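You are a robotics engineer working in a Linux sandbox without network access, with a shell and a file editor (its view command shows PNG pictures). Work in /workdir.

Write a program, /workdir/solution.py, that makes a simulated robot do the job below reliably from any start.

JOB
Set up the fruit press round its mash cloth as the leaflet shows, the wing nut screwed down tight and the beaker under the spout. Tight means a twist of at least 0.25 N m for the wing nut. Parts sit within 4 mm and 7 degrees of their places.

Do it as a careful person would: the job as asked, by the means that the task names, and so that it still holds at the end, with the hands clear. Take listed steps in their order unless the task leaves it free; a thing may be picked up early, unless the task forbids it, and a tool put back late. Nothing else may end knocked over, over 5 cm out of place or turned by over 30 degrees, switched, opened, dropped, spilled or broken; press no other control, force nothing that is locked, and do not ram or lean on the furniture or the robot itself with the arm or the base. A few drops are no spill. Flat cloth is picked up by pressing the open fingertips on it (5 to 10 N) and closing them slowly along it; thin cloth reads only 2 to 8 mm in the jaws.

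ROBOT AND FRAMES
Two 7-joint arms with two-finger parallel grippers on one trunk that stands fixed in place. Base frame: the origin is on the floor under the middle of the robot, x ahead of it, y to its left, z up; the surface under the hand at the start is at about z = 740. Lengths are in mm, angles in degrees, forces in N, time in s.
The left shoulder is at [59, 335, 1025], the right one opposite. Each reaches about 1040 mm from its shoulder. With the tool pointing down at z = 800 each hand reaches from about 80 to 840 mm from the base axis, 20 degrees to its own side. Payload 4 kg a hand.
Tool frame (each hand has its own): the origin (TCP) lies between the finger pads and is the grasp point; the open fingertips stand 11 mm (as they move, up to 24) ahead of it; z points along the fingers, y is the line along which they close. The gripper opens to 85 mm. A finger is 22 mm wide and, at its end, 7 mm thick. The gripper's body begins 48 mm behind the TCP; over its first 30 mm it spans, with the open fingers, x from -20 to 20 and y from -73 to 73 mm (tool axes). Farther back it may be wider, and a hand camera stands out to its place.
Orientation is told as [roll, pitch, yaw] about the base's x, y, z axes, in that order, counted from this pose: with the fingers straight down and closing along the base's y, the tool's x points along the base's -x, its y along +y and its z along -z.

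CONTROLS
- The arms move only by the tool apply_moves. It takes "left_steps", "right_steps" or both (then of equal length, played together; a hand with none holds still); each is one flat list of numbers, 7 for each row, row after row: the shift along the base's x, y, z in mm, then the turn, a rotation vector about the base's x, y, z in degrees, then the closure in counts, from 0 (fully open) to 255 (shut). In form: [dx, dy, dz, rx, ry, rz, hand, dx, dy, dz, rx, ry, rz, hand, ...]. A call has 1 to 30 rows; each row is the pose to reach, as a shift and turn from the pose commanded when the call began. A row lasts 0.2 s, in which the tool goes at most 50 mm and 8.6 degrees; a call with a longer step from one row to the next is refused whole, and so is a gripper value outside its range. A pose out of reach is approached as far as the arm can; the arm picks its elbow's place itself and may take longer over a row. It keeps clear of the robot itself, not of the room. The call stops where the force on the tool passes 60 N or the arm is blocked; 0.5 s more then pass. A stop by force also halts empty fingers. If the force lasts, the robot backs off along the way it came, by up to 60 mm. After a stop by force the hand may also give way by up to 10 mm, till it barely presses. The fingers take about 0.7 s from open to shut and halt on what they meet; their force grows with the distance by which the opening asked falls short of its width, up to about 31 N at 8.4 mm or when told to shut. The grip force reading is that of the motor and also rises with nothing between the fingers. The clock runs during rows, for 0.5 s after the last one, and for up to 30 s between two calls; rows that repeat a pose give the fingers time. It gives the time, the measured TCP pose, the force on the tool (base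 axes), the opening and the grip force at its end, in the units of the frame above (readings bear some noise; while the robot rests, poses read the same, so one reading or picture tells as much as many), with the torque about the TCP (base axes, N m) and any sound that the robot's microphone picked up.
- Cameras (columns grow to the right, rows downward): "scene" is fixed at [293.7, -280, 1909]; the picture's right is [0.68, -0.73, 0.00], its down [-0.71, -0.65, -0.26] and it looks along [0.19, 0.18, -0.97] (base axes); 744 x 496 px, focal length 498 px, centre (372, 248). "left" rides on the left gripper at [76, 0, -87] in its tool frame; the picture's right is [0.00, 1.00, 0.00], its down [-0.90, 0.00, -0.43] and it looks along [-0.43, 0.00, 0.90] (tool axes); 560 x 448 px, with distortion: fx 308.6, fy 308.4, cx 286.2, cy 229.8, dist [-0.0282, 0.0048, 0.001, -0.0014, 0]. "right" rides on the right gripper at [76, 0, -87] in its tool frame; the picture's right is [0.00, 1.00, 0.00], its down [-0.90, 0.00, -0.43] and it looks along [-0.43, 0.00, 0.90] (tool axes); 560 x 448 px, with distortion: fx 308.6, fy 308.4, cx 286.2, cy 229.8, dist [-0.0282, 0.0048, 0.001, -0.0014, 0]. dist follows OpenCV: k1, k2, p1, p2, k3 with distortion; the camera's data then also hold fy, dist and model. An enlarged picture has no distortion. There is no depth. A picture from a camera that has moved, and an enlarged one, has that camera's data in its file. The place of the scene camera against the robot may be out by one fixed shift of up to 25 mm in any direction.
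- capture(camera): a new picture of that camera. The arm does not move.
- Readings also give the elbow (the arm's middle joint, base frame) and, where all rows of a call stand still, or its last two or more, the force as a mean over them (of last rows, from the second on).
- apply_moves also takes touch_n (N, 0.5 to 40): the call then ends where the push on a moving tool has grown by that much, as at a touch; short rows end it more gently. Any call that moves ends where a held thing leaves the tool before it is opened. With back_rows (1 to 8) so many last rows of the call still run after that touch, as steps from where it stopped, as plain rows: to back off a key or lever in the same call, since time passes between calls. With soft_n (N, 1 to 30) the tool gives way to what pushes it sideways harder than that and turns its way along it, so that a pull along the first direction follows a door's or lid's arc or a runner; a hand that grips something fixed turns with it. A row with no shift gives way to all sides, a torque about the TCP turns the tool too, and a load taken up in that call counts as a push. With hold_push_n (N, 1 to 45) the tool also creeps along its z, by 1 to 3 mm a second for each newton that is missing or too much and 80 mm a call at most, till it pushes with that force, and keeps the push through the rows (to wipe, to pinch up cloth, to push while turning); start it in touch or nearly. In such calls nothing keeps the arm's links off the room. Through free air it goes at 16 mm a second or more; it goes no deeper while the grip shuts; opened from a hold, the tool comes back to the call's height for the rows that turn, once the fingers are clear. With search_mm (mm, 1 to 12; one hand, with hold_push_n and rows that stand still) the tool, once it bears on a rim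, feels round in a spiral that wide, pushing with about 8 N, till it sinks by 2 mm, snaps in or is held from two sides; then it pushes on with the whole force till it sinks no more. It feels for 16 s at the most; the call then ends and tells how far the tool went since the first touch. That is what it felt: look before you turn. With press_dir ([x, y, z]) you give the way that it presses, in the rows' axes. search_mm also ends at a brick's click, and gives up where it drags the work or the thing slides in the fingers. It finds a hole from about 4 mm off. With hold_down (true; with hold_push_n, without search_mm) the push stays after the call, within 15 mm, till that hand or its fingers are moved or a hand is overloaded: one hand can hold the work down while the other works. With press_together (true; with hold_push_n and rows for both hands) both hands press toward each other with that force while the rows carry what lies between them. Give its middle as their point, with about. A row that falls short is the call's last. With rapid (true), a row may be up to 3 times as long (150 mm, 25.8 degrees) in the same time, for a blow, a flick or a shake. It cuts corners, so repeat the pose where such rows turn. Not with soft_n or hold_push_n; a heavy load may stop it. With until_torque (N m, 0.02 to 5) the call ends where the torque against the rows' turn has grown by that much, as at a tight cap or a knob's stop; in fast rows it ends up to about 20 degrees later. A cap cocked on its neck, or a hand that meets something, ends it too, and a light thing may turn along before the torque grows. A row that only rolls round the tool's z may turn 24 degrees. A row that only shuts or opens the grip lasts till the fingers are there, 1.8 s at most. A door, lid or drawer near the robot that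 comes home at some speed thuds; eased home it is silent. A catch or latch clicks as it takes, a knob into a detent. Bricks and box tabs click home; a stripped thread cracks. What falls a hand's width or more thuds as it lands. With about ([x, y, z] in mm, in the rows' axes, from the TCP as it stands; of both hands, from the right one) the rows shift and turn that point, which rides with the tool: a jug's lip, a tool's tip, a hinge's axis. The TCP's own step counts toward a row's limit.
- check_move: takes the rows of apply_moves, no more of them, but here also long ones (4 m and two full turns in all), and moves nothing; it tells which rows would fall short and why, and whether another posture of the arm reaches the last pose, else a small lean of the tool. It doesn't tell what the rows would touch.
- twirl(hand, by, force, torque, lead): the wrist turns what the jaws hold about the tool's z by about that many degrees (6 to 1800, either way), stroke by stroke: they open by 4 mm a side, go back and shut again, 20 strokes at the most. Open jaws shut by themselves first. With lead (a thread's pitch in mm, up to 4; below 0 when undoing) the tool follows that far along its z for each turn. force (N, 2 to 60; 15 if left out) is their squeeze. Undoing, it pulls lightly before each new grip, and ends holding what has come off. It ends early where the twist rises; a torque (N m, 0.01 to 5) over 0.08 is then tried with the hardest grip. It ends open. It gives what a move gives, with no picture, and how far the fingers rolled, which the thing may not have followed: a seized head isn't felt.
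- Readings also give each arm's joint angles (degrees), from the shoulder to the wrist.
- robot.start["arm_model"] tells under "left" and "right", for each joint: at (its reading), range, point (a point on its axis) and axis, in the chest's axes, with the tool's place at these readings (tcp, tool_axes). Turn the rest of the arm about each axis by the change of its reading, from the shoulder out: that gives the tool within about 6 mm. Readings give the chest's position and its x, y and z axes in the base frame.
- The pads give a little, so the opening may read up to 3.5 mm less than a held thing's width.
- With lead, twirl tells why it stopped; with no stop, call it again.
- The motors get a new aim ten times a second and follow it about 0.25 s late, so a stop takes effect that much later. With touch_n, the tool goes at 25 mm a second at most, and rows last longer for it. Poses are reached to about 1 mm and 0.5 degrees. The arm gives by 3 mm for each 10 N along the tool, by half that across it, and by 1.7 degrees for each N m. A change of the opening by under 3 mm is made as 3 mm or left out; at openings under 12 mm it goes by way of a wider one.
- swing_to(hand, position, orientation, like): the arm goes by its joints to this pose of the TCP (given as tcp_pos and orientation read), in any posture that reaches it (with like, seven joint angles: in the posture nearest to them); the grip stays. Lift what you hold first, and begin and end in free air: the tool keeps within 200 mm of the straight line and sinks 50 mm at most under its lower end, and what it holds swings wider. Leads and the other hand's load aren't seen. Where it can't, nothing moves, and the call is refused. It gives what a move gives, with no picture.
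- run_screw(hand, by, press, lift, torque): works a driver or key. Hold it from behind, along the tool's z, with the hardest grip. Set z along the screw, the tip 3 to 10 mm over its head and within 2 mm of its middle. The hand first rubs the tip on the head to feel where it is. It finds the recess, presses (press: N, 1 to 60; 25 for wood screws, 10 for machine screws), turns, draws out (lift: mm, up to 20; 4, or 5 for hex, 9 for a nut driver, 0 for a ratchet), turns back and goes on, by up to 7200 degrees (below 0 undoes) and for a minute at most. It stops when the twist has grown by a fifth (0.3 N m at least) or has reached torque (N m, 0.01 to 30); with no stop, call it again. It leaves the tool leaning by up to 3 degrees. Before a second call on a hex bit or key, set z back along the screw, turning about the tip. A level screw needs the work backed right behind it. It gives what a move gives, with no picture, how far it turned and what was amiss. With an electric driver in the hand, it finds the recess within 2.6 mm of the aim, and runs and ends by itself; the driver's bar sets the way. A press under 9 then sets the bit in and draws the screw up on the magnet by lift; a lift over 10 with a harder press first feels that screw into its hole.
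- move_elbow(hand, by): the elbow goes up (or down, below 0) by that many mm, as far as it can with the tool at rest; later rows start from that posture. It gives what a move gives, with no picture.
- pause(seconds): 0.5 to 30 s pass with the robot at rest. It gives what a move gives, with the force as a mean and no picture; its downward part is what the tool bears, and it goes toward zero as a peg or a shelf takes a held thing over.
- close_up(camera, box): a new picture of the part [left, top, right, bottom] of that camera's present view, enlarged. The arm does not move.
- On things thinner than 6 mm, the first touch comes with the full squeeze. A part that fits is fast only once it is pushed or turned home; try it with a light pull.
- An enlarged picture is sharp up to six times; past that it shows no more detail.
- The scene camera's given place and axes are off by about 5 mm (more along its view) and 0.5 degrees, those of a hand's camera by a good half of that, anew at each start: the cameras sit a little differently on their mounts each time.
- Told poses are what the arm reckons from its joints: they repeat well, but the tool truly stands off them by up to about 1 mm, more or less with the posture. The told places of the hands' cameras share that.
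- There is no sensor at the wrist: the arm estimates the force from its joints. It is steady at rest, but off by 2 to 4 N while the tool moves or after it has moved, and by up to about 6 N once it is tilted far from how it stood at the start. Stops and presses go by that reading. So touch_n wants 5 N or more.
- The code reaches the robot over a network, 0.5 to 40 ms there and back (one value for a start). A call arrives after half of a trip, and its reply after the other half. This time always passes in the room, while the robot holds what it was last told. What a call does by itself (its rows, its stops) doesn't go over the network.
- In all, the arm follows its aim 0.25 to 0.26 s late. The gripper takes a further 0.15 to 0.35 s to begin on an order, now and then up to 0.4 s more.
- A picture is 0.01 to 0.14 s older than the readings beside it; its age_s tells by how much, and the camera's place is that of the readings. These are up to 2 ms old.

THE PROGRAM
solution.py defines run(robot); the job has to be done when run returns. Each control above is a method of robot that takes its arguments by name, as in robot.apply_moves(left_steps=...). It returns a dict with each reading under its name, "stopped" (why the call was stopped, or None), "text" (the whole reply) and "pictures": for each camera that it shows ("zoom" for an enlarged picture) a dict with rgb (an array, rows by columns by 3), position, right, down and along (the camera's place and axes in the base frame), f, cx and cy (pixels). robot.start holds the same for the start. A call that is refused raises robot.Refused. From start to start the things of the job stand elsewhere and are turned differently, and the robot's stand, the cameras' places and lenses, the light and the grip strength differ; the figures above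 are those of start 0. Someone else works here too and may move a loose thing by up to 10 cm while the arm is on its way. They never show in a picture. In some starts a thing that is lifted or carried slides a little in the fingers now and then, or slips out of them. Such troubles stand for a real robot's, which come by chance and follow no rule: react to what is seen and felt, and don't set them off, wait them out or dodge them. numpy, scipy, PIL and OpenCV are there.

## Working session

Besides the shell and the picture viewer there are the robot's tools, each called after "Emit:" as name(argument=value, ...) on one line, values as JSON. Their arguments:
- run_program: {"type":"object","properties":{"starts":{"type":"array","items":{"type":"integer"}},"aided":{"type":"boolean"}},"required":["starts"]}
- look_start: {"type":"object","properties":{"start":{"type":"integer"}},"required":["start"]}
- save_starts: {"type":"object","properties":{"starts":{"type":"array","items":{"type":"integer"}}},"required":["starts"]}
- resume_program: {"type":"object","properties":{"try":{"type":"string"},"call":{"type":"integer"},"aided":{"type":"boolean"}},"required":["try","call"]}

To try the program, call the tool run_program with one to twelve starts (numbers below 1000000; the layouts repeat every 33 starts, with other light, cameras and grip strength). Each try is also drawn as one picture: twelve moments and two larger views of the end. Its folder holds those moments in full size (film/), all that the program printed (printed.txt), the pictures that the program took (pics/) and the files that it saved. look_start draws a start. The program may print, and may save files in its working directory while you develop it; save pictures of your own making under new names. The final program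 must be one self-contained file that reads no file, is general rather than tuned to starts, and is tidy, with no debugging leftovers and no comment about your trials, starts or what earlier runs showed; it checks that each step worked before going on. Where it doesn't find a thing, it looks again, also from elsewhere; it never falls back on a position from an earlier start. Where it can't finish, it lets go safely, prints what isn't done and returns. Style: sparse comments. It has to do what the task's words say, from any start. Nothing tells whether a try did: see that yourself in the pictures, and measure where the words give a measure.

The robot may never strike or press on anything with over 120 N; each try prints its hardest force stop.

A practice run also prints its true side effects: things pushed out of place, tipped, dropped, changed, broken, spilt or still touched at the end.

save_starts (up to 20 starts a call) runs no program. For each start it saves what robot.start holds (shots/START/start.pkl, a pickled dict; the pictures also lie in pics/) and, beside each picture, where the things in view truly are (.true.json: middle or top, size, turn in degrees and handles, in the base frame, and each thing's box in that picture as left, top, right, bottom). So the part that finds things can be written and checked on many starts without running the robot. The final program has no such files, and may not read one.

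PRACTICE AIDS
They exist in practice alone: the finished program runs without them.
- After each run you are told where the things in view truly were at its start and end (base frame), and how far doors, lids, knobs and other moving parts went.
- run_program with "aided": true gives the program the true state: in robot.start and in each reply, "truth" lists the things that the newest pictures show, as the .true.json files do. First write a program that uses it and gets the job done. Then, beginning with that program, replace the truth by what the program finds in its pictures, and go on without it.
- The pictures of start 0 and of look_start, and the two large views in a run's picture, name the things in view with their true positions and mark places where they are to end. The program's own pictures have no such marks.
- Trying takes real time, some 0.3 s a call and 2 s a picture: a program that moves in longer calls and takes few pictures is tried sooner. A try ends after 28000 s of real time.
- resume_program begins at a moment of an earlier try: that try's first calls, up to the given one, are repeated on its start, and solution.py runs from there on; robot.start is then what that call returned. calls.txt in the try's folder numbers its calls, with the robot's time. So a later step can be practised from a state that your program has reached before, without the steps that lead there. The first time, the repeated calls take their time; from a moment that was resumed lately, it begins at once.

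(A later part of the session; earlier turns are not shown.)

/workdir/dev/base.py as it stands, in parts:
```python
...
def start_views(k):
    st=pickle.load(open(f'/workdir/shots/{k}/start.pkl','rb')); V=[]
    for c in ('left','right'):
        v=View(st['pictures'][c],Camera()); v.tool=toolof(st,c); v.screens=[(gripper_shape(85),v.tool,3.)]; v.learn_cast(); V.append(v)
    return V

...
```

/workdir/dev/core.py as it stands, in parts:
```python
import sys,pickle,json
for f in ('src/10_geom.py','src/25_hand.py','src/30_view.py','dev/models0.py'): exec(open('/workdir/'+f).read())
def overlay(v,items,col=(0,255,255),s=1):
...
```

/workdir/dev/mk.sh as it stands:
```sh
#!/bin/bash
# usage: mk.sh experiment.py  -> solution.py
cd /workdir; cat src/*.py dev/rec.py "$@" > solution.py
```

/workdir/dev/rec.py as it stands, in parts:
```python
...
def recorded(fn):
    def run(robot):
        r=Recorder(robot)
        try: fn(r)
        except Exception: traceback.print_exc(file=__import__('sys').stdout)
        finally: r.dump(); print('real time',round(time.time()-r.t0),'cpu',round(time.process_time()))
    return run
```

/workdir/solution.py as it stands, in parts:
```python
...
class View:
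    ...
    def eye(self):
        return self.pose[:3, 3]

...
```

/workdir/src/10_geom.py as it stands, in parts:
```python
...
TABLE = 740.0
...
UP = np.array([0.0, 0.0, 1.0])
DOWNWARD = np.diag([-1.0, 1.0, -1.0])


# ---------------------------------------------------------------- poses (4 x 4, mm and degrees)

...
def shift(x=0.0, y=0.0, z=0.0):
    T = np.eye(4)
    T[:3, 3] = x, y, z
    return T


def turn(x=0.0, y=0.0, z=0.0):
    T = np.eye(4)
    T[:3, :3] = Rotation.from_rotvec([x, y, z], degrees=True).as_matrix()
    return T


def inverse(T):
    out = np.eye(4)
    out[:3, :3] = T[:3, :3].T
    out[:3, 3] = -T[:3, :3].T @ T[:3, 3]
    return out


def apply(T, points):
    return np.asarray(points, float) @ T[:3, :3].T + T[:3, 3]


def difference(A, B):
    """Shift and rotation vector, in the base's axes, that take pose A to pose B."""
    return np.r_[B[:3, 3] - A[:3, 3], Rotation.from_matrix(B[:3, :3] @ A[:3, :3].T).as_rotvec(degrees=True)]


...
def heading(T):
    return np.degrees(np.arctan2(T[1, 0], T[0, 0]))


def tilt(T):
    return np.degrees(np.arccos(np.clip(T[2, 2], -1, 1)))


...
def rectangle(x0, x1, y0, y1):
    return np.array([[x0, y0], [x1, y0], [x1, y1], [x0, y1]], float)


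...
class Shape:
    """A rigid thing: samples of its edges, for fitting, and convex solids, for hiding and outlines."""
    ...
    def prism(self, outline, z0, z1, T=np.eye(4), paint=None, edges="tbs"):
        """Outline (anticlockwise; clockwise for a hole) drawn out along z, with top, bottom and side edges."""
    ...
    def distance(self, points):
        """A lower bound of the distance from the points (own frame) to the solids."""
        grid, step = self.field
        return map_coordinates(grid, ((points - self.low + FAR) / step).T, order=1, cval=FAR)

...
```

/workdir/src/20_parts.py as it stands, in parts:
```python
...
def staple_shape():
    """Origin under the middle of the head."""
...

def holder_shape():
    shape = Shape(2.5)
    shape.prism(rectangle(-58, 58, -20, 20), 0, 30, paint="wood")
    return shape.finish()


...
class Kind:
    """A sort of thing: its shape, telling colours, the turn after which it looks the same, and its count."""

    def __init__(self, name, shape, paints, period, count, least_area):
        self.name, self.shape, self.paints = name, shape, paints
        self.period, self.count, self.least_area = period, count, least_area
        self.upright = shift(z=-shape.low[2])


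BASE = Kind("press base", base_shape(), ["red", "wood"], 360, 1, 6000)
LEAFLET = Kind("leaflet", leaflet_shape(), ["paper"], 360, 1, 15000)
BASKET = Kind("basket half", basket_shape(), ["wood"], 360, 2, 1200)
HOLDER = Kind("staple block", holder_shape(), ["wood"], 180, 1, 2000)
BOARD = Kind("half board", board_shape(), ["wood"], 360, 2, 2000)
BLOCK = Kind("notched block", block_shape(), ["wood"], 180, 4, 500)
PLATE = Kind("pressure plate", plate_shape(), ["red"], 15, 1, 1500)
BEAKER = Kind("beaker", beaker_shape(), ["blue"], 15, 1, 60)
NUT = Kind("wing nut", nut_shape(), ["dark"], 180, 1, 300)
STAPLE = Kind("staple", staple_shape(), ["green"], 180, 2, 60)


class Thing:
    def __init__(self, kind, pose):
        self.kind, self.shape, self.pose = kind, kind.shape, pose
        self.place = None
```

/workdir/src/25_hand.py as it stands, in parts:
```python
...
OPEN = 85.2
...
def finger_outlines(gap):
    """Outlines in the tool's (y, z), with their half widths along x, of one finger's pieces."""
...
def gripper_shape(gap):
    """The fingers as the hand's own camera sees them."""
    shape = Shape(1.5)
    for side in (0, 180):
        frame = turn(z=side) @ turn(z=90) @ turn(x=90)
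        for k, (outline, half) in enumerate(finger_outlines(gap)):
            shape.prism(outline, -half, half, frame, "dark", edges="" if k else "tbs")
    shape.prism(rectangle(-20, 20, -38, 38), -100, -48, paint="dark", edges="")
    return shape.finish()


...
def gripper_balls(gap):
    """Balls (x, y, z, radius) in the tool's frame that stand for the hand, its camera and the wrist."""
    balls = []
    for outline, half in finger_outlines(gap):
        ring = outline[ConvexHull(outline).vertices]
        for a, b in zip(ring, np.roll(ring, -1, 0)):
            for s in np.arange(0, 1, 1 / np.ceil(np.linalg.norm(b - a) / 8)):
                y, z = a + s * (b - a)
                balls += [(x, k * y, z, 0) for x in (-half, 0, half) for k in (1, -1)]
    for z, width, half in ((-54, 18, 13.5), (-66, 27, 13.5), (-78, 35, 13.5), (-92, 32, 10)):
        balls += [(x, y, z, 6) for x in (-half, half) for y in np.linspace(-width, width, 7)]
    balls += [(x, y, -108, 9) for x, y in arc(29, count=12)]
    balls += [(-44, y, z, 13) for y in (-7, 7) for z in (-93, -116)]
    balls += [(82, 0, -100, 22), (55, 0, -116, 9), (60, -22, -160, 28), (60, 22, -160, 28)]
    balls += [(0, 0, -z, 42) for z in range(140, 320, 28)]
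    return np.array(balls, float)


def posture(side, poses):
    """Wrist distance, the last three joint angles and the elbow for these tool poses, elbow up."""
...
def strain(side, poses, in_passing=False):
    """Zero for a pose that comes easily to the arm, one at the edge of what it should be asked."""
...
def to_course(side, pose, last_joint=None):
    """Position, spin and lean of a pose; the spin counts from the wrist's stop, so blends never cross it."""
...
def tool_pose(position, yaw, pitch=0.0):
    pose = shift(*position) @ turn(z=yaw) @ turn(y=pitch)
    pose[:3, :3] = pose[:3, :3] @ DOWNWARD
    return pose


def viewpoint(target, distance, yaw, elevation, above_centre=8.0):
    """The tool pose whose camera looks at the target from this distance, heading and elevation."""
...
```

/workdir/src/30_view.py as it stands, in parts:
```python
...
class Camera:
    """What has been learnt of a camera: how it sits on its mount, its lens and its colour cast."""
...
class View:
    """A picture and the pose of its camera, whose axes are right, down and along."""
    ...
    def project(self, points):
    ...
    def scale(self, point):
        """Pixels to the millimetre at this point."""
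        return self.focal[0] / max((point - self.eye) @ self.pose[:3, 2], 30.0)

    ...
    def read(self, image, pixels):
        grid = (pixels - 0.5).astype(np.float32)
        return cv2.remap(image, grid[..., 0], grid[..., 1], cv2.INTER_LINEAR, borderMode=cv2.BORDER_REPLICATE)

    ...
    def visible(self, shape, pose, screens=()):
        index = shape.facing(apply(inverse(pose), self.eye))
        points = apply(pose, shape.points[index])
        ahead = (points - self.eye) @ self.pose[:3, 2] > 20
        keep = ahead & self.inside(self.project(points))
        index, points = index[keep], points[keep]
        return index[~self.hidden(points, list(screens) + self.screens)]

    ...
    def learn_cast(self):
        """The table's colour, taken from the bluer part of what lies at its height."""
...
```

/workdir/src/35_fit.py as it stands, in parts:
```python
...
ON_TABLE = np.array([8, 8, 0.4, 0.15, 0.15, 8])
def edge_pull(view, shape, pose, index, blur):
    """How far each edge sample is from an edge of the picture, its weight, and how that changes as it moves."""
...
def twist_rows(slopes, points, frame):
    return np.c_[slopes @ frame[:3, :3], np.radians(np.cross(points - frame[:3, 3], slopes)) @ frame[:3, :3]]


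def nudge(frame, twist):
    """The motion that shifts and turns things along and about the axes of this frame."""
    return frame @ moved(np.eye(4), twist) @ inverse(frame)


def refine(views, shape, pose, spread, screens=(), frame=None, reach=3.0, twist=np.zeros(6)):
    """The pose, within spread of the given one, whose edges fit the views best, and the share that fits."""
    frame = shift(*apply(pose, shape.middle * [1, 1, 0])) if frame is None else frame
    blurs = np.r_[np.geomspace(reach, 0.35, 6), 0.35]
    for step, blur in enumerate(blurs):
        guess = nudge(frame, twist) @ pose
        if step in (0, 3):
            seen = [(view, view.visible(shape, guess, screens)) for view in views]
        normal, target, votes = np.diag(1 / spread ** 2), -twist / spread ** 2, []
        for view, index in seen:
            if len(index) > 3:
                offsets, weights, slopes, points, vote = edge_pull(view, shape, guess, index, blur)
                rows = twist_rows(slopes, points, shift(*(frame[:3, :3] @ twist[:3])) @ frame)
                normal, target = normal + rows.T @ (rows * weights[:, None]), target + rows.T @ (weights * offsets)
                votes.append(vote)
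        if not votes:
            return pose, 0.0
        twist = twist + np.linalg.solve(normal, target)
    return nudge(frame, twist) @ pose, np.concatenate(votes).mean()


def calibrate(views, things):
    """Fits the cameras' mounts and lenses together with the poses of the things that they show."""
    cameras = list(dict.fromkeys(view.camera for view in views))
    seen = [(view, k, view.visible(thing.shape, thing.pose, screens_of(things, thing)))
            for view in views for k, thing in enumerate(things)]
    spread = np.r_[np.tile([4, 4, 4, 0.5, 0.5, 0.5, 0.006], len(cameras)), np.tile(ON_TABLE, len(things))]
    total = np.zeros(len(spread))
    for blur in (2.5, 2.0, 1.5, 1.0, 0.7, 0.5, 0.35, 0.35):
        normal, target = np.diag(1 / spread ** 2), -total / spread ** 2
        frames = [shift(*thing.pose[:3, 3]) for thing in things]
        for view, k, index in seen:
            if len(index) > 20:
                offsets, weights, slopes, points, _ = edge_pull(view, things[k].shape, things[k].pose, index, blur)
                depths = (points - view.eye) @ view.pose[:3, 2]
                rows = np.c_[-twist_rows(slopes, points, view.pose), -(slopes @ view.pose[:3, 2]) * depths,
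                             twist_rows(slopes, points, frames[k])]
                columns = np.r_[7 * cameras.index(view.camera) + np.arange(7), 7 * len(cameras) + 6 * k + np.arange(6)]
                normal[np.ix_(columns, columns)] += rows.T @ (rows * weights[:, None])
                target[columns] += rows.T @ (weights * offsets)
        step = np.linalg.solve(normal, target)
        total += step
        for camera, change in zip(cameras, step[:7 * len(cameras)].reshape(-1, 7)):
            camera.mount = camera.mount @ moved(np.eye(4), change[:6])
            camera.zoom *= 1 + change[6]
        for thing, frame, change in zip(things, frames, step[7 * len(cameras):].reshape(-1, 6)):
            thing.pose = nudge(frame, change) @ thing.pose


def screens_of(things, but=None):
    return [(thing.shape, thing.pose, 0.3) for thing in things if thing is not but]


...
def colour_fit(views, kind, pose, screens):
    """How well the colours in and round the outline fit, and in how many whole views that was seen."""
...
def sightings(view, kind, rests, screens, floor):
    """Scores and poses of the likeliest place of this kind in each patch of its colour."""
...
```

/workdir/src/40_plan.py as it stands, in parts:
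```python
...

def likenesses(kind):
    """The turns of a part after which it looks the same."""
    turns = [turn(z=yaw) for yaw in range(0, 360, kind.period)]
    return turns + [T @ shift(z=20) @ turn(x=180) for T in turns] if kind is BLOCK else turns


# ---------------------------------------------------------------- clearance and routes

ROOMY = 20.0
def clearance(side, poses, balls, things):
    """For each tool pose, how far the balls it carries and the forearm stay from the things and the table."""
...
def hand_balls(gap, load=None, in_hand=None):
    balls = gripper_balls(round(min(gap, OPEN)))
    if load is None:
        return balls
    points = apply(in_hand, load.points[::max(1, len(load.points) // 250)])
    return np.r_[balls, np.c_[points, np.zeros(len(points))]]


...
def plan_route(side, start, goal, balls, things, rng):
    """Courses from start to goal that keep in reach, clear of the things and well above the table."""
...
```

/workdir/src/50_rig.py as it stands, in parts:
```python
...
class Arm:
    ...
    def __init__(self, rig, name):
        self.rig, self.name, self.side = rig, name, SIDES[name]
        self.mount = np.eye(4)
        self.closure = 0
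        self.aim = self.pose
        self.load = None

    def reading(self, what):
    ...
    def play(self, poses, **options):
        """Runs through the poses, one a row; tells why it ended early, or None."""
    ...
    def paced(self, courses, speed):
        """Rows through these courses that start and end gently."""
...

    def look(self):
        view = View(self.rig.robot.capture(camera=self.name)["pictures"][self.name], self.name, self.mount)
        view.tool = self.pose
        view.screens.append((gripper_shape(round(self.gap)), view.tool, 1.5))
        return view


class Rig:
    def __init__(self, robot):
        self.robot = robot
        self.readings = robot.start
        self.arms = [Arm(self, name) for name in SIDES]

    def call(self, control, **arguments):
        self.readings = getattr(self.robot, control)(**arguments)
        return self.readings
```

View /tmp/m1.png

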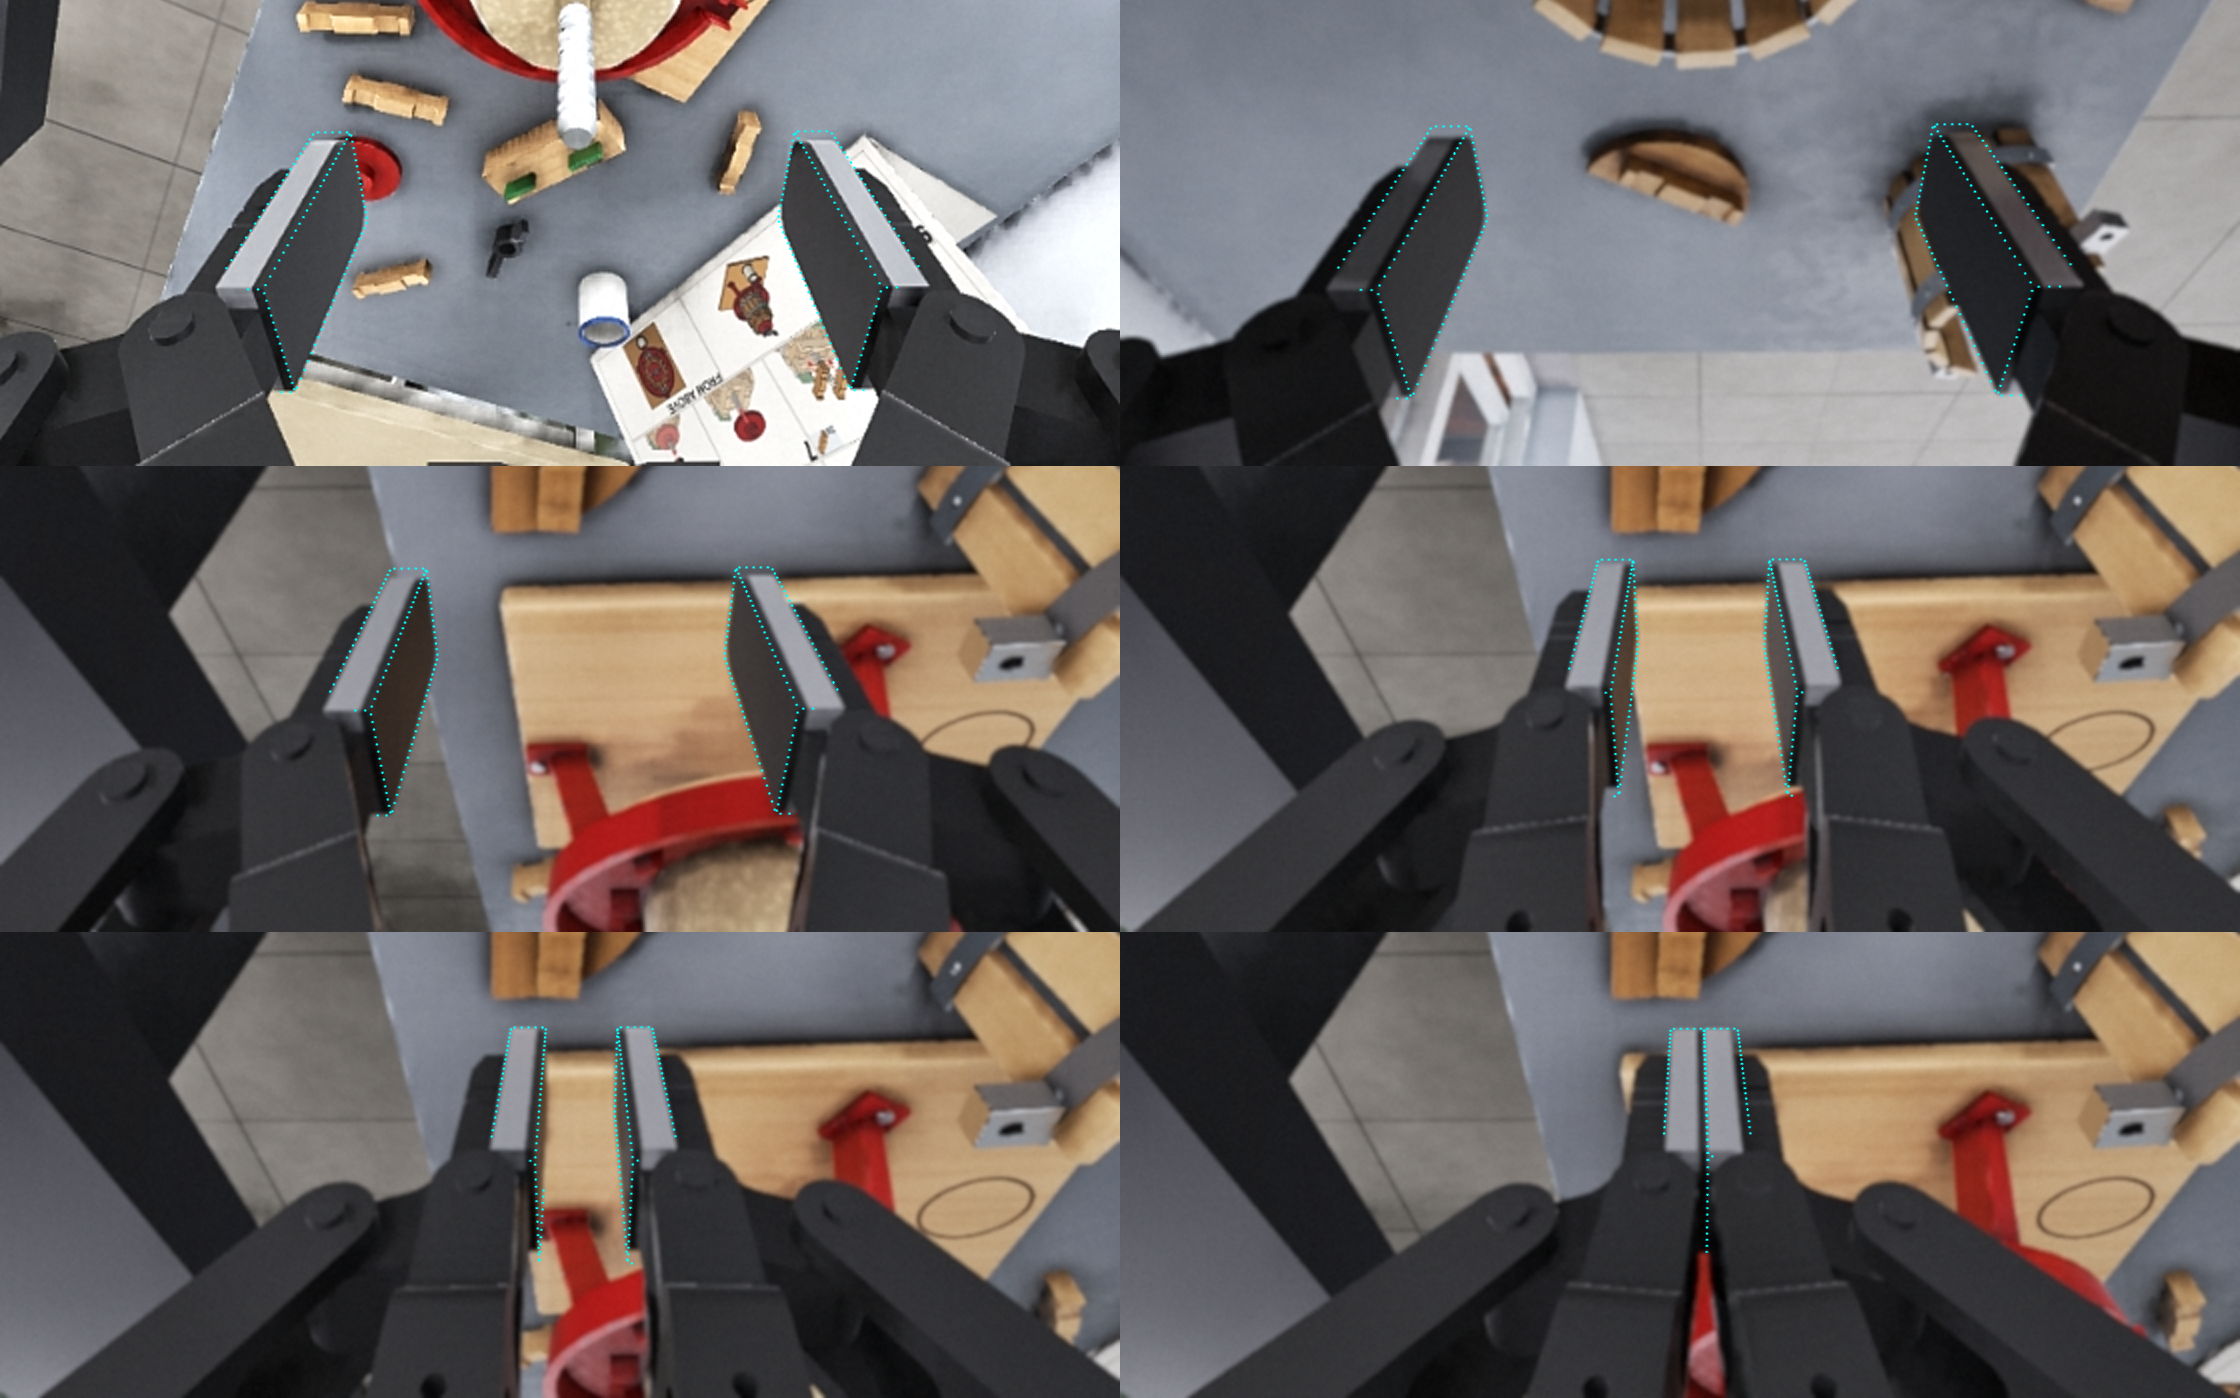

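```bash
cd /workdir; cat /tmp/plan.txt; python3 - <<'E'
s=open('src/25_hand.py').read()
s=s.replace('''        for k, (outline, half) in enumerate(finger_outlines(gap)):
            shape.prism(outline, -half, half, frame, "dark", edges="" if k else "tbs")
''','''        for outline, half in finger_outlines(gap):
            shape.prism(outline, -half, half, frame, "dark", edges="")
''')
open('src/25_hand.py','w').write(s)
s=open('src/50_rig.py').read()
s=s.replace("        self.mount = np.eye(4)\n","        self.camera = Camera()\n")
a=s.index("    def look(self):"); b=s.index("class Rig:")
s=s[:a]+'''    def look(self, at=None, radius=0.0):
        """A picture of the hand's camera; enlarged round a ball if one is given."""
        if at is None:
            picture = self.rig.robot.capture(camera=self.name)["pictures"][self.name]
        else:
            whole, lens = self.view, apply(inverse(self.view.tool) @ self.pose, np.zeros(3))
            size = np.clip(2 * radius * whole.scale(at), 120, whole.height) * np.array([1.25, 1])
            corner = np.clip(whole.project(at) - size / 2, 0, [whole.width, whole.height] - size)
            box = [int(v) for v in np.r_[corner, corner + size]]
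            picture = self.rig.robot.close_up(camera=self.name, box=box)["pictures"]["zoom"]
        view = View(picture, self.camera)
        view.tool = self.pose
        view.screens.append((gripper_shape(round(self.gap)), view.tool, 1.5))
        if at is None:
            self.view = view
        return view


'''.replace("whole, lens = self.view, apply(inverse(self.view.tool) @ self.pose, np.zeros(3))","whole = self.view")+s[b:]
s=s.replace("        self.load = None\n","        self.load = self.view = None\n")
open('src/50_rig.py','w').write(s)
import pickle,numpy as np
for k in range(20):
    st=pickle.load(open(f'shots/{k}/start.pkl','rb')); print(k,st['left_tcp_pos'],st['right_tcp_pos'],st['left_orientation'],st['right_orientation'],st['chest position'],st['left_joint angles'][6],st['right_joint angles'][6])
E
```

```text
1 baske:L1.0/24 baske:L3.0/40 stapl:R2.0/16w6 stapl:R4.1/32w6 half :R2.6/32 half :NONE lower:R1.1/20 lower:L1.3/20 upper:R1.4/28 upper:R5.4/28w80 press:R1.6/24 wing :R1.0/24 beake:L0.6/24 6s
2 baske:L0.6/24 baske:R0.9/24 stapl:R0.4/8w30 stapl:R0.5/8w30 half :R1.1/8 half :L1.2/8 lower:L0.8/4 lower:R0.8/4 upper:L0.8/4 upper:L1.3/24 press:R0.4/8 wing :R0.2/8 beake:R2.6/16 8s
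3 baske:L0.6/24 baske:L0.7/24 stapl:R0.4/8w30 stapl:L1.9/24w30 half :L1.1/8 half :L3.3/8 lower:L0.9/12 lower:L2.0/32 upper:R0.8/12 upper:L1.0/16 press:R1.1/16 wing :R1.8/16 beake:R0.7/32 5s
0 [428.3, 167.2, 1132.5] [408.7, -210.2, 1105.0] [0.0, 0.0, 0.0] [0.0, 0.0, 0.0] [0.0, 0.0, 1024.7] 145.6 150.6
1 [390.5, 242.4, 1133.6] [505.2, -202.0, 1038.2] [0.0, 0.0, 0.0] [0.0, -0.1, -0.1] [-0.2, -0.0, 1024.8] 164.4 146.2
2 [487.8, 238.5, 1066.9] [441.3, -128.6, 1065.2] [0.0, 0.1, 0.1] [0.1, 0.0, 0.0] [0.1, 0.1, 1024.8] 159.7 139.9
3 [410.1, 208.1, 1125.9] [431.2, -158.9, 1065.9] [0.1, 0.1, 0.0] [0.1, 0.1, 0.0] [0.0, -0.1, 1024.6] 157.9 142.4
4 [434.2, 327.6, 1094.5] [474.6, -561.8, 1111.0] [0.0, -0.1, 0.0] [0.0, 0.0, 0.0] [-0.1, -0.1, 1025.0] -152.3 -138.3
5 [436.7, 144.8, 1045.9] [434.6, -151.5, 1065.9] [0.0, 0.0, 0.0] [0.0, -0.1, 0.0] [-0.0, 0.2, 1024.9] 142.7 142.2
6 [503.5, 425.3, 1093.3] [450.5, -91.2, 1101.0] [0.0, 0.0, 0.0] [0.0, 0.0, 0.0] [-0.1, 0.1, 1025.0] -148.1 141.6
7 [440.8, 318.2, 1043.1] [374.6, -32.3, 1064.7] [0.0, -0.1, 0.0] [0.0, 0.0, 0.1] [0.1, 0.0, 1024.6] 150.6 135.3
8 [435.9, 324.1, 1110.2] [437.5, -142.0, 1128.0] [0.0, -0.1, 0.0] [0.0, -0.2, -0.1] [-0.0, -0.1, 1024.8] -167.8 145.2
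9 [489.5, 235.9, 1031.7] [448.0, -103.3, 1064.2] [0.0, 0.0, 0.0] [0.0, 0.0, 0.0] [-0.1, -0.1, 1024.8] 154.1 142.0
10 [448.1, 103.7, 1106.7] [499.0, -214.5, 1052.3] [0.0, 0.0, 0.0] [0.0, 0.0, 0.0] [-0.1, 0.0, 1024.7] 143.0 148.3
11 [405.7, 215.0, 1093.7] [441.2, -129.8, 1065.4] [0.0, 0.0, 0.0] [0.0, 0.0, -0.1] [-0.2, -0.0, 1024.8] 158.8 139.3
12 [497.2, 221.2, 1053.2] [491.5, -230.8, 1057.3] [0.0, -0.2, 0.1] [0.0, -0.1, 0.0] [-0.2, -0.1, 1024.7] 141.7 143.3
13 [430.7, 160.4, 1066.7] [431.9, -156.4, 1075.5] [0.0, 0.0, 0.0] [0.0, 0.0, 0.0] [0.3, 0.0, 1024.7] 147.3 143.0
14 [456.4, 295.2, 1084.3] [447.6, -104.9, 1059.2] [-0.1, 0.0, 0.0] [0.0, 0.0, 0.0] [-0.1, -0.1, 1024.8] 144.9 142.1
15 [451.7, 303.0, 1095.4] [448.6, -101.8, 1110.3] [-0.1, -0.1, 0.1] [0.0, 0.0, -0.1] [0.0, -0.1, 1024.7] 132.4 142.9
16 [433.7, 152.0, 1102.8] [455.6, -297.3, 1108.6] [0.0, 0.0, 0.0] [-0.1, 0.0, -0.2] [0.1, -0.0, 1024.8] 146.9 141.5
17 [445.2, 312.6, 1111.8] [524.5, -142.6, 1033.8] [-0.1, 0.0, -0.1] [0.0, -0.1, 0.0] [0.0, -0.0, 1024.8] 135.9 143.0
18 [471.4, 270.2, 1082.1] [325.3, -555.0, 1060.4] [0.0, 0.0, 0.0] [0.0, 0.0, 0.1] [-0.2, -0.0, 1024.7] 166.4 -138.9
19 [384.5, 252.3, 1112.6] [442.7, -124.6, 1073.6] [0.0, 0.0, 0.0] [0.0, -0.1, 0.1] [-0.3, -0.1, 1025.0] 117.8 139.7
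```

```bash
cd /workdir; python3 - <<'E'
s=open('src/35_fit.py').read()
a=s.index("def refine("); b=s.index("def calibrate(")
s=s[:a]+'''def refine(views, things, spread, screens, frame, reach=3.0, twist=np.zeros(6)):
    """The motion, within spread along the frame's axes, that fits these things' edges best, and the fit."""
    for step, blur in enumerate(np.r_[np.geomspace(reach, 0.35, 6), 0.35]):
        motion = nudge(frame, twist)
        if step in (0, 3):
            seen = [(view, thing, view.visible(thing.shape, motion @ thing.pose, screens + screens_of(things, thing)))
                    for view in views for thing in things]
        normal, target, votes = np.diag(1 / spread ** 2), -twist / spread ** 2, []
        for view, thing, index in seen:
            if len(index) > 3:
                offsets, weights, slopes, points, vote = edge_pull(view, thing.shape, motion @ thing.pose, index, blur)
                rows = twist_rows(slopes, points, shift(*(frame[:3, :3] @ twist[:3])) @ frame)
                normal, target = normal + rows.T @ (rows * weights[:, None]), target + rows.T @ (weights * offsets)
                votes.append(vote)
        if not votes:
            return np.eye(4), 0.0
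        twist = twist + np.linalg.solve(normal, target)
    return nudge(frame, twist), np.concatenate(votes).mean()


def settle(views, thing, screens, spread=ON_TABLE, reach=3.0):
    """Fits a thing that lies still to the views; tells how well its edges fit."""
    frame = shift(*apply(thing.pose, thing.shape.middle))
    motion, fit = refine(views, [thing], spread, screens, frame, reach)
    thing.pose = motion @ thing.pose
    return fit


'''+s[b:]
s+='''def find(views, kind, count, known, rests=None, floor=None):
    """Up to count things of this kind that the views show, besides the known ones."""
    found = []
    while len(found) < count:
        screens, scored = screens_of(known + found), []
        seen = [sighting for view in views
                for sighting in sightings(view, kind, rests or [kind.upright], screens, floor or TABLE)]
        for _, pose in sorted(seen, key=lambda sighting: -sighting[0])[:10 * count]:
            if not any(alike(kind, pose, other.pose) for _, other in scored):
                thing = Thing(kind, pose)
                edges = settle(views, thing, screens, ON_TABLE * [1, 1, 3, 2, 2, 1], 5)
                colours, shown = colour_fit(views, kind, thing.pose, screens)
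                note(f"  {kind.name} {thing.pose[:2, 3].round()} {heading(thing.pose):.0f} {_:.2f} e{edges:.2f} c{colours:.2f} n{shown:.1f}")  # dev
                scored.append((edges * colours * min(shown / 0.5, 1), thing))
        before = len(found)
        for score, thing in sorted(scored, key=lambda entry: -entry[0]):
            if score > kind.least_score and len(found) < count and not any(overlap(thing, t) for t in known + found):
                found.append(thing)
        if len(found) == before:
            break
    return found


def alike(kind, a, b, distance=10, angle=12):
    steps = [difference(a @ same, b) for same in likenesses(kind)]
    return any(np.linalg.norm(s[:3]) < distance and np.linalg.norm(s[3:]) < angle for s in steps)


def overlap(a, b):
    return any((y.shape.distance(apply(inverse(y.pose) @ x.pose, x.shape.points)) < -1).mean() > 0.04
               for x, y in ((a, b), (b, a))) or a.kind is b.kind and alike(a.kind, a.pose, b.pose)


'''
open('src/35_fit.py','w').write(s)
s=open('src/20_parts.py').read()
s=s.replace("def __init__(self, name, shape, paints, period, count, least_area):","def __init__(self, name, shape, paints, period, count, least_area, least_score=0.3):")
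s=s.replace("self.period, self.count, self.least_area = period, count, least_area","self.period, self.count, self.least_area, self.least_score = period, count, least_area, least_score")
s=s.replace('360, 1, 15000)','360, 1, 15000, 0.12)').replace('["dark"], 180, 1, 300)','["dark"], 180, 1, 300, 0.17)')
s=s.replace('''class Thing:''','''UNSEEN = Kind("whatever stands on the table", box_shape(rectangle(380, 1200, -800, 800), 265), [], 360, 0, 0)


class Thing:''').replace('''STAPLE = Kind("staple", staple_shape(), ["green"], 180, 2, 60)


UNSEEN''','''STAPLE = Kind("staple", staple_shape(), ["green"], 180, 2, 60)
UNSEEN''')
s=s.replace('''def holder_shape():
    shape = Shape(2.5)
    shape.prism(rectangle(-58, 58, -20, 20), 0, 30, paint="wood")
''','''def box_shape(outline, height, spacing=100.0):
    shape = Shape(spacing)
    shape.prism(outline, 0, height, paint="wood")
''').replace("holder_shape()","box_shape(rectangle(-58, 58, -20, 20), 30, 2.5)")
a=s.index("class Thing:")
s+='''def likenesses(kind):
    """The turns of a part after which it looks the same."""
    turns = [turn(z=yaw) for yaw in range(0, 360, kind.period)]
    return turns + [T @ shift(z=20) @ turn(x=180) for T in turns] if kind is BLOCK else turns


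'''
open('src/20_parts.py','w').write(s)
s=open('src/40_plan.py').read()
a=s.index("def likenesses("); b=s.index("# ---------------------------------------------------------------- clearance")
s=s[:a]+s[b:]
open('src/40_plan.py','w').write(s)
s=open('src/10_geom.py').read()
s=s.replace("DOWNWARD = np.diag([-1.0, 1.0, -1.0])\n","DOWNWARD = np.diag([-1.0, 1.0, -1.0])\nnp.set_printoptions(suppress=True, linewidth=200, precision=2)  # dev\nnote = print  # dev\n")
open('src/10_geom.py','w').write(s)
E
cat > src/60_scene.py <<'E'
# ---------------------------------------------------------------- getting about and knowing where things are

class Setback(Exception):
    """Something did not go as meant; the step is begun afresh."""


class Workplace:
    """The two arms and what is known of the things on the table."""

    def __init__(self, robot):
        self.rig = Rig(robot)
        self.arms = {arm.side: arm for arm in self.rig.arms}
        self.things = [Thing(UNSEEN, shift(z=TABLE))]
        self.rng = np.random.default_rng(0)

    def of_kind(self, kind):
        return [thing for thing in self.things if thing.kind is kind]

    @property
    def base(self):
        return self.of_kind(BASE)[0]

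    @property
    def solid_things(self):
        return [thing for thing in self.things if thing.kind is not UNSEEN]

    def park(self, arm):
        if not arm.parked:
            self.go(arm, tool_pose((330, 520 * arm.side, 1080), 130 * arm.side))
            arm.parked = True

    def travel(self, arm, pose):
        self.park(self.arms[-arm.side])
        self.go(arm, pose)

    def go(self, arm, pose):
        balls = hand_balls(arm.gap, arm.load and arm.load.shape, arm.hold)
        obstacles = [thing for thing in self.things if thing is not arm.load]
        route = plan_route(arm.side, arm.course, to_course(arm.side, pose), balls, obstacles, self.rng)
        if route is None:
            raise Setback("no clear way for the arm")
        arm.parked = False
        trouble = arm.play(arm.paced(route, 32 if arm.load else 45))
        if trouble:
            raise Setback(f"the arm was stopped: {trouble}")

    def viewpoints(self, arm, target, distance, spin=180.0, slant=0.0):
        """Poses from which the hand can look at the target, those nearest this spin and slant first."""
        angles = np.array(list(itertools.product(range(0, 360, 15), range(45, 140, 9))))
        poses = np.array([viewpoint(target, distance, *pair) for pair in angles])
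        strains = strain(arm.side, poses)
        spins = 180 - arm.side * posture(arm.side, poses)[3]
        costs = np.abs(spins - spin) / 50 + np.abs(np.abs(angles[:, 1] - 90) - slant) / 15 + strains ** 2
        order = [k for k in np.argsort(costs) if strains[k] < 0.85 and arm.side * poses[k, 1, 3] > -330][:40]
        if not order:
            return []
        balls = hand_balls(OPEN, arm.load and arm.load.shape, arm.hold)
        gaps = clearance(arm.side, poses[order], balls, [thing for thing in self.things if thing is not arm.load])
        return poses[order][gaps >= ROOMY - 1]

    def look_at(self, arm, target, distance, spin=180.0, slant=0.0):
        """A list with a view of the target, empty if the arm cannot get one."""
        for pose in self.viewpoints(arm, np.asarray(target, float), distance, spin, slant)[:3]:
            try:
                self.travel(arm, pose)
                return [arm.look()]
            except Setback:
                arm.aim = arm.pose
        return []

    def survey(self):
        """Finds everything and learns how the hand cameras sit."""
        views = []
        for arm in self.arms.values():
            for x, y, spin in ((470, 440, 180), (750, 400, 130), (790, 110, 200), (470, 130, 250)):
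                views += self.look_at(arm, (x, arm.side * y, TABLE), 450, 180 + arm.side * (spin - 180))
        for view in views:
            view.learn_cast()
        self.things += find(views, BASE, 1, [])
        if not self.of_kind(BASE):
            raise Setback("the press base is not in sight")
        for arm in list(self.arms.values())[::-1]:
            for spin in (280, 180, 80):
                views += self.look_at(arm, self.base.pose[:3, 3] + 110 * UP, 330, 180 + arm.side * (spin - 180), 25)
        calibrate(views, [self.base])
        for kind in (LEAFLET, BASKET, HOLDER, BOARD, PLATE, BLOCK, BEAKER, NUT):
            self.things += find(views, kind, kind.count, self.solid_things)
        calibrate(views, [thing for thing in self.solid_things if thing.kind is not LEAFLET])
        self.things = self.solid_things
        for arm in self.arms.values():  # dev
            note(arm.name, difference(np.eye(4), arm.camera.mount), round(arm.camera.zoom, 4))  # dev
        for thing in self.things:  # dev
            note(thing.kind.name, thing.pose[:3, 3].round(1), round(heading(thing.pose), 1), round(tilt(thing.pose), 2))  # dev


E
sed -i 's/        self.load = self.view = None/        self.load = self.hold = self.view = None\n        self.parked = False/' src/50_rig.py
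cat > dev/e2.py <<'E'
def exp(robot):
    w=Workplace(robot); w.survey()
run=recorded(exp)
E
dev/mk.sh dev/e2.py; cat /tmp/plan.txt | tail -17
```

```text
1 baske:L1.0/24 baske:L3.0/40 stapl:R2.0/16w6 stapl:R4.1/32w6 half :R2.6/32 half :NONE lower:R1.1/20 lower:L1.3/20 upper:R1.4/28 upper:R5.4/28w80 press:R1.6/24 wing :R1.0/24 beake:L0.6/24 6s
2 baske:L0.6/24 baske:R0.9/24 stapl:R0.4/8w30 stapl:R0.5/8w30 half :R1.1/8 half :L1.2/8 lower:L0.8/4 lower:R0.8/4 upper:L0.8/4 upper:L1.3/24 press:R0.4/8 wing :R0.2/8 beake:R2.6/16 8s
3 baske:L0.6/24 baske:L0.7/24 stapl:R0.4/8w30 stapl:L1.9/24w30 half :L1.1/8 half :L3.3/8 lower:L0.9/12 lower:L2.0/32 upper:R0.8/12 upper:L1.0/16 press:R1.1/16 wing :R1.8/16 beake:R0.7/32 5s
4 baske:L0.6/24 baske:L0.9/16 stapl:R0.7/16w30 stapl:L1.6/24w30 half :L1.1/8 half :L2.1/8 lower:L0.8/4 lower:L1.5/16 upper:R1.0/16 upper:L1.1/16 press:R1.3/24 wing :R1.4/32 beake:R0.6/24 7s
5 baske:R0.6/24 baske:L2.6/24 stapl:R0.4/8w30 stapl:R2.1/16w30 half :L1.1/8 half :R1.1/8 lower:R0.8/4 lower:R1.2/16 upper:R0.8/4 upper:L0.9/8 press:R0.6/8 wing :R0.5/16 beake:R0.6/24 7s
6 baske:L0.6/24 baske:L1.0/24 stapl:R0.4/8w30 stapl:R1.7/16w30 half :L1.1/8 half :L1.3/8 lower:L0.8/4 lower:R0.8/4 upper:L0.8/4 upper:R0.8/4 press:L0.4/8 wing :R0.6/16 beake:R0.6/24 8s
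7 baske:L0.9/16 baske:L0.9/16 stapl:R0.8/16w30 stapl:L1.7/24w30 half :L1.1/8 half :R2.3/24 lower:L0.8/4 lower:L1.9/28 upper:L0.8/4 upper:L0.9/8 press:L1.3/24 wing :L0.9/16 beake:R0.6/24 9s
8 baske:L0.6/24 baske:L0.6/24 stapl:R0.4/8w30 stapl:L1.6/24w30 half :L1.1/8 half :L2.8/0 lower:L0.8/4 lower:L1.3/16 upper:R1.0/8 upper:L1.3/28 press:L1.0/16 wing :R0.8/24 beake:R0.6/24 6s
9 baske:L0.6/24 baske:L1.1/24 stapl:R0.7/16w30 stapl:NONE half :L1.4/8 half :R1.7/16 lower:L1.4/24 lower:R3.4/40 upper:L0.9/12 upper:R1.6/16 press:R1.4/24 wing :R0.8/24 beake:R0.6/24 7s
10 baske:L0.6/24 baske:L0.9/16 stapl:R0.5/8w30 stapl:R0.4/8w30 half :R1.1/8 half :L3.7/0 lower:L0.8/4 lower:R0.8/4 upper:R0.8/4 upper:R1.0/12 press:R0.4/8 wing :R0.2/8 beake:R0.6/24 7s
11 baske:L0.6/24 baske:R4.3/48 stapl:R0.4/8w30 stapl:R0.8/8w30 half :L1.1/8 half :L1.5/8 lower:R0.8/4 lower:R0.8/4 upper:R0.8/4 upper:R0.8/12 press:R0.4/8 wing :R0.2/8 beake:NONE 9s
```

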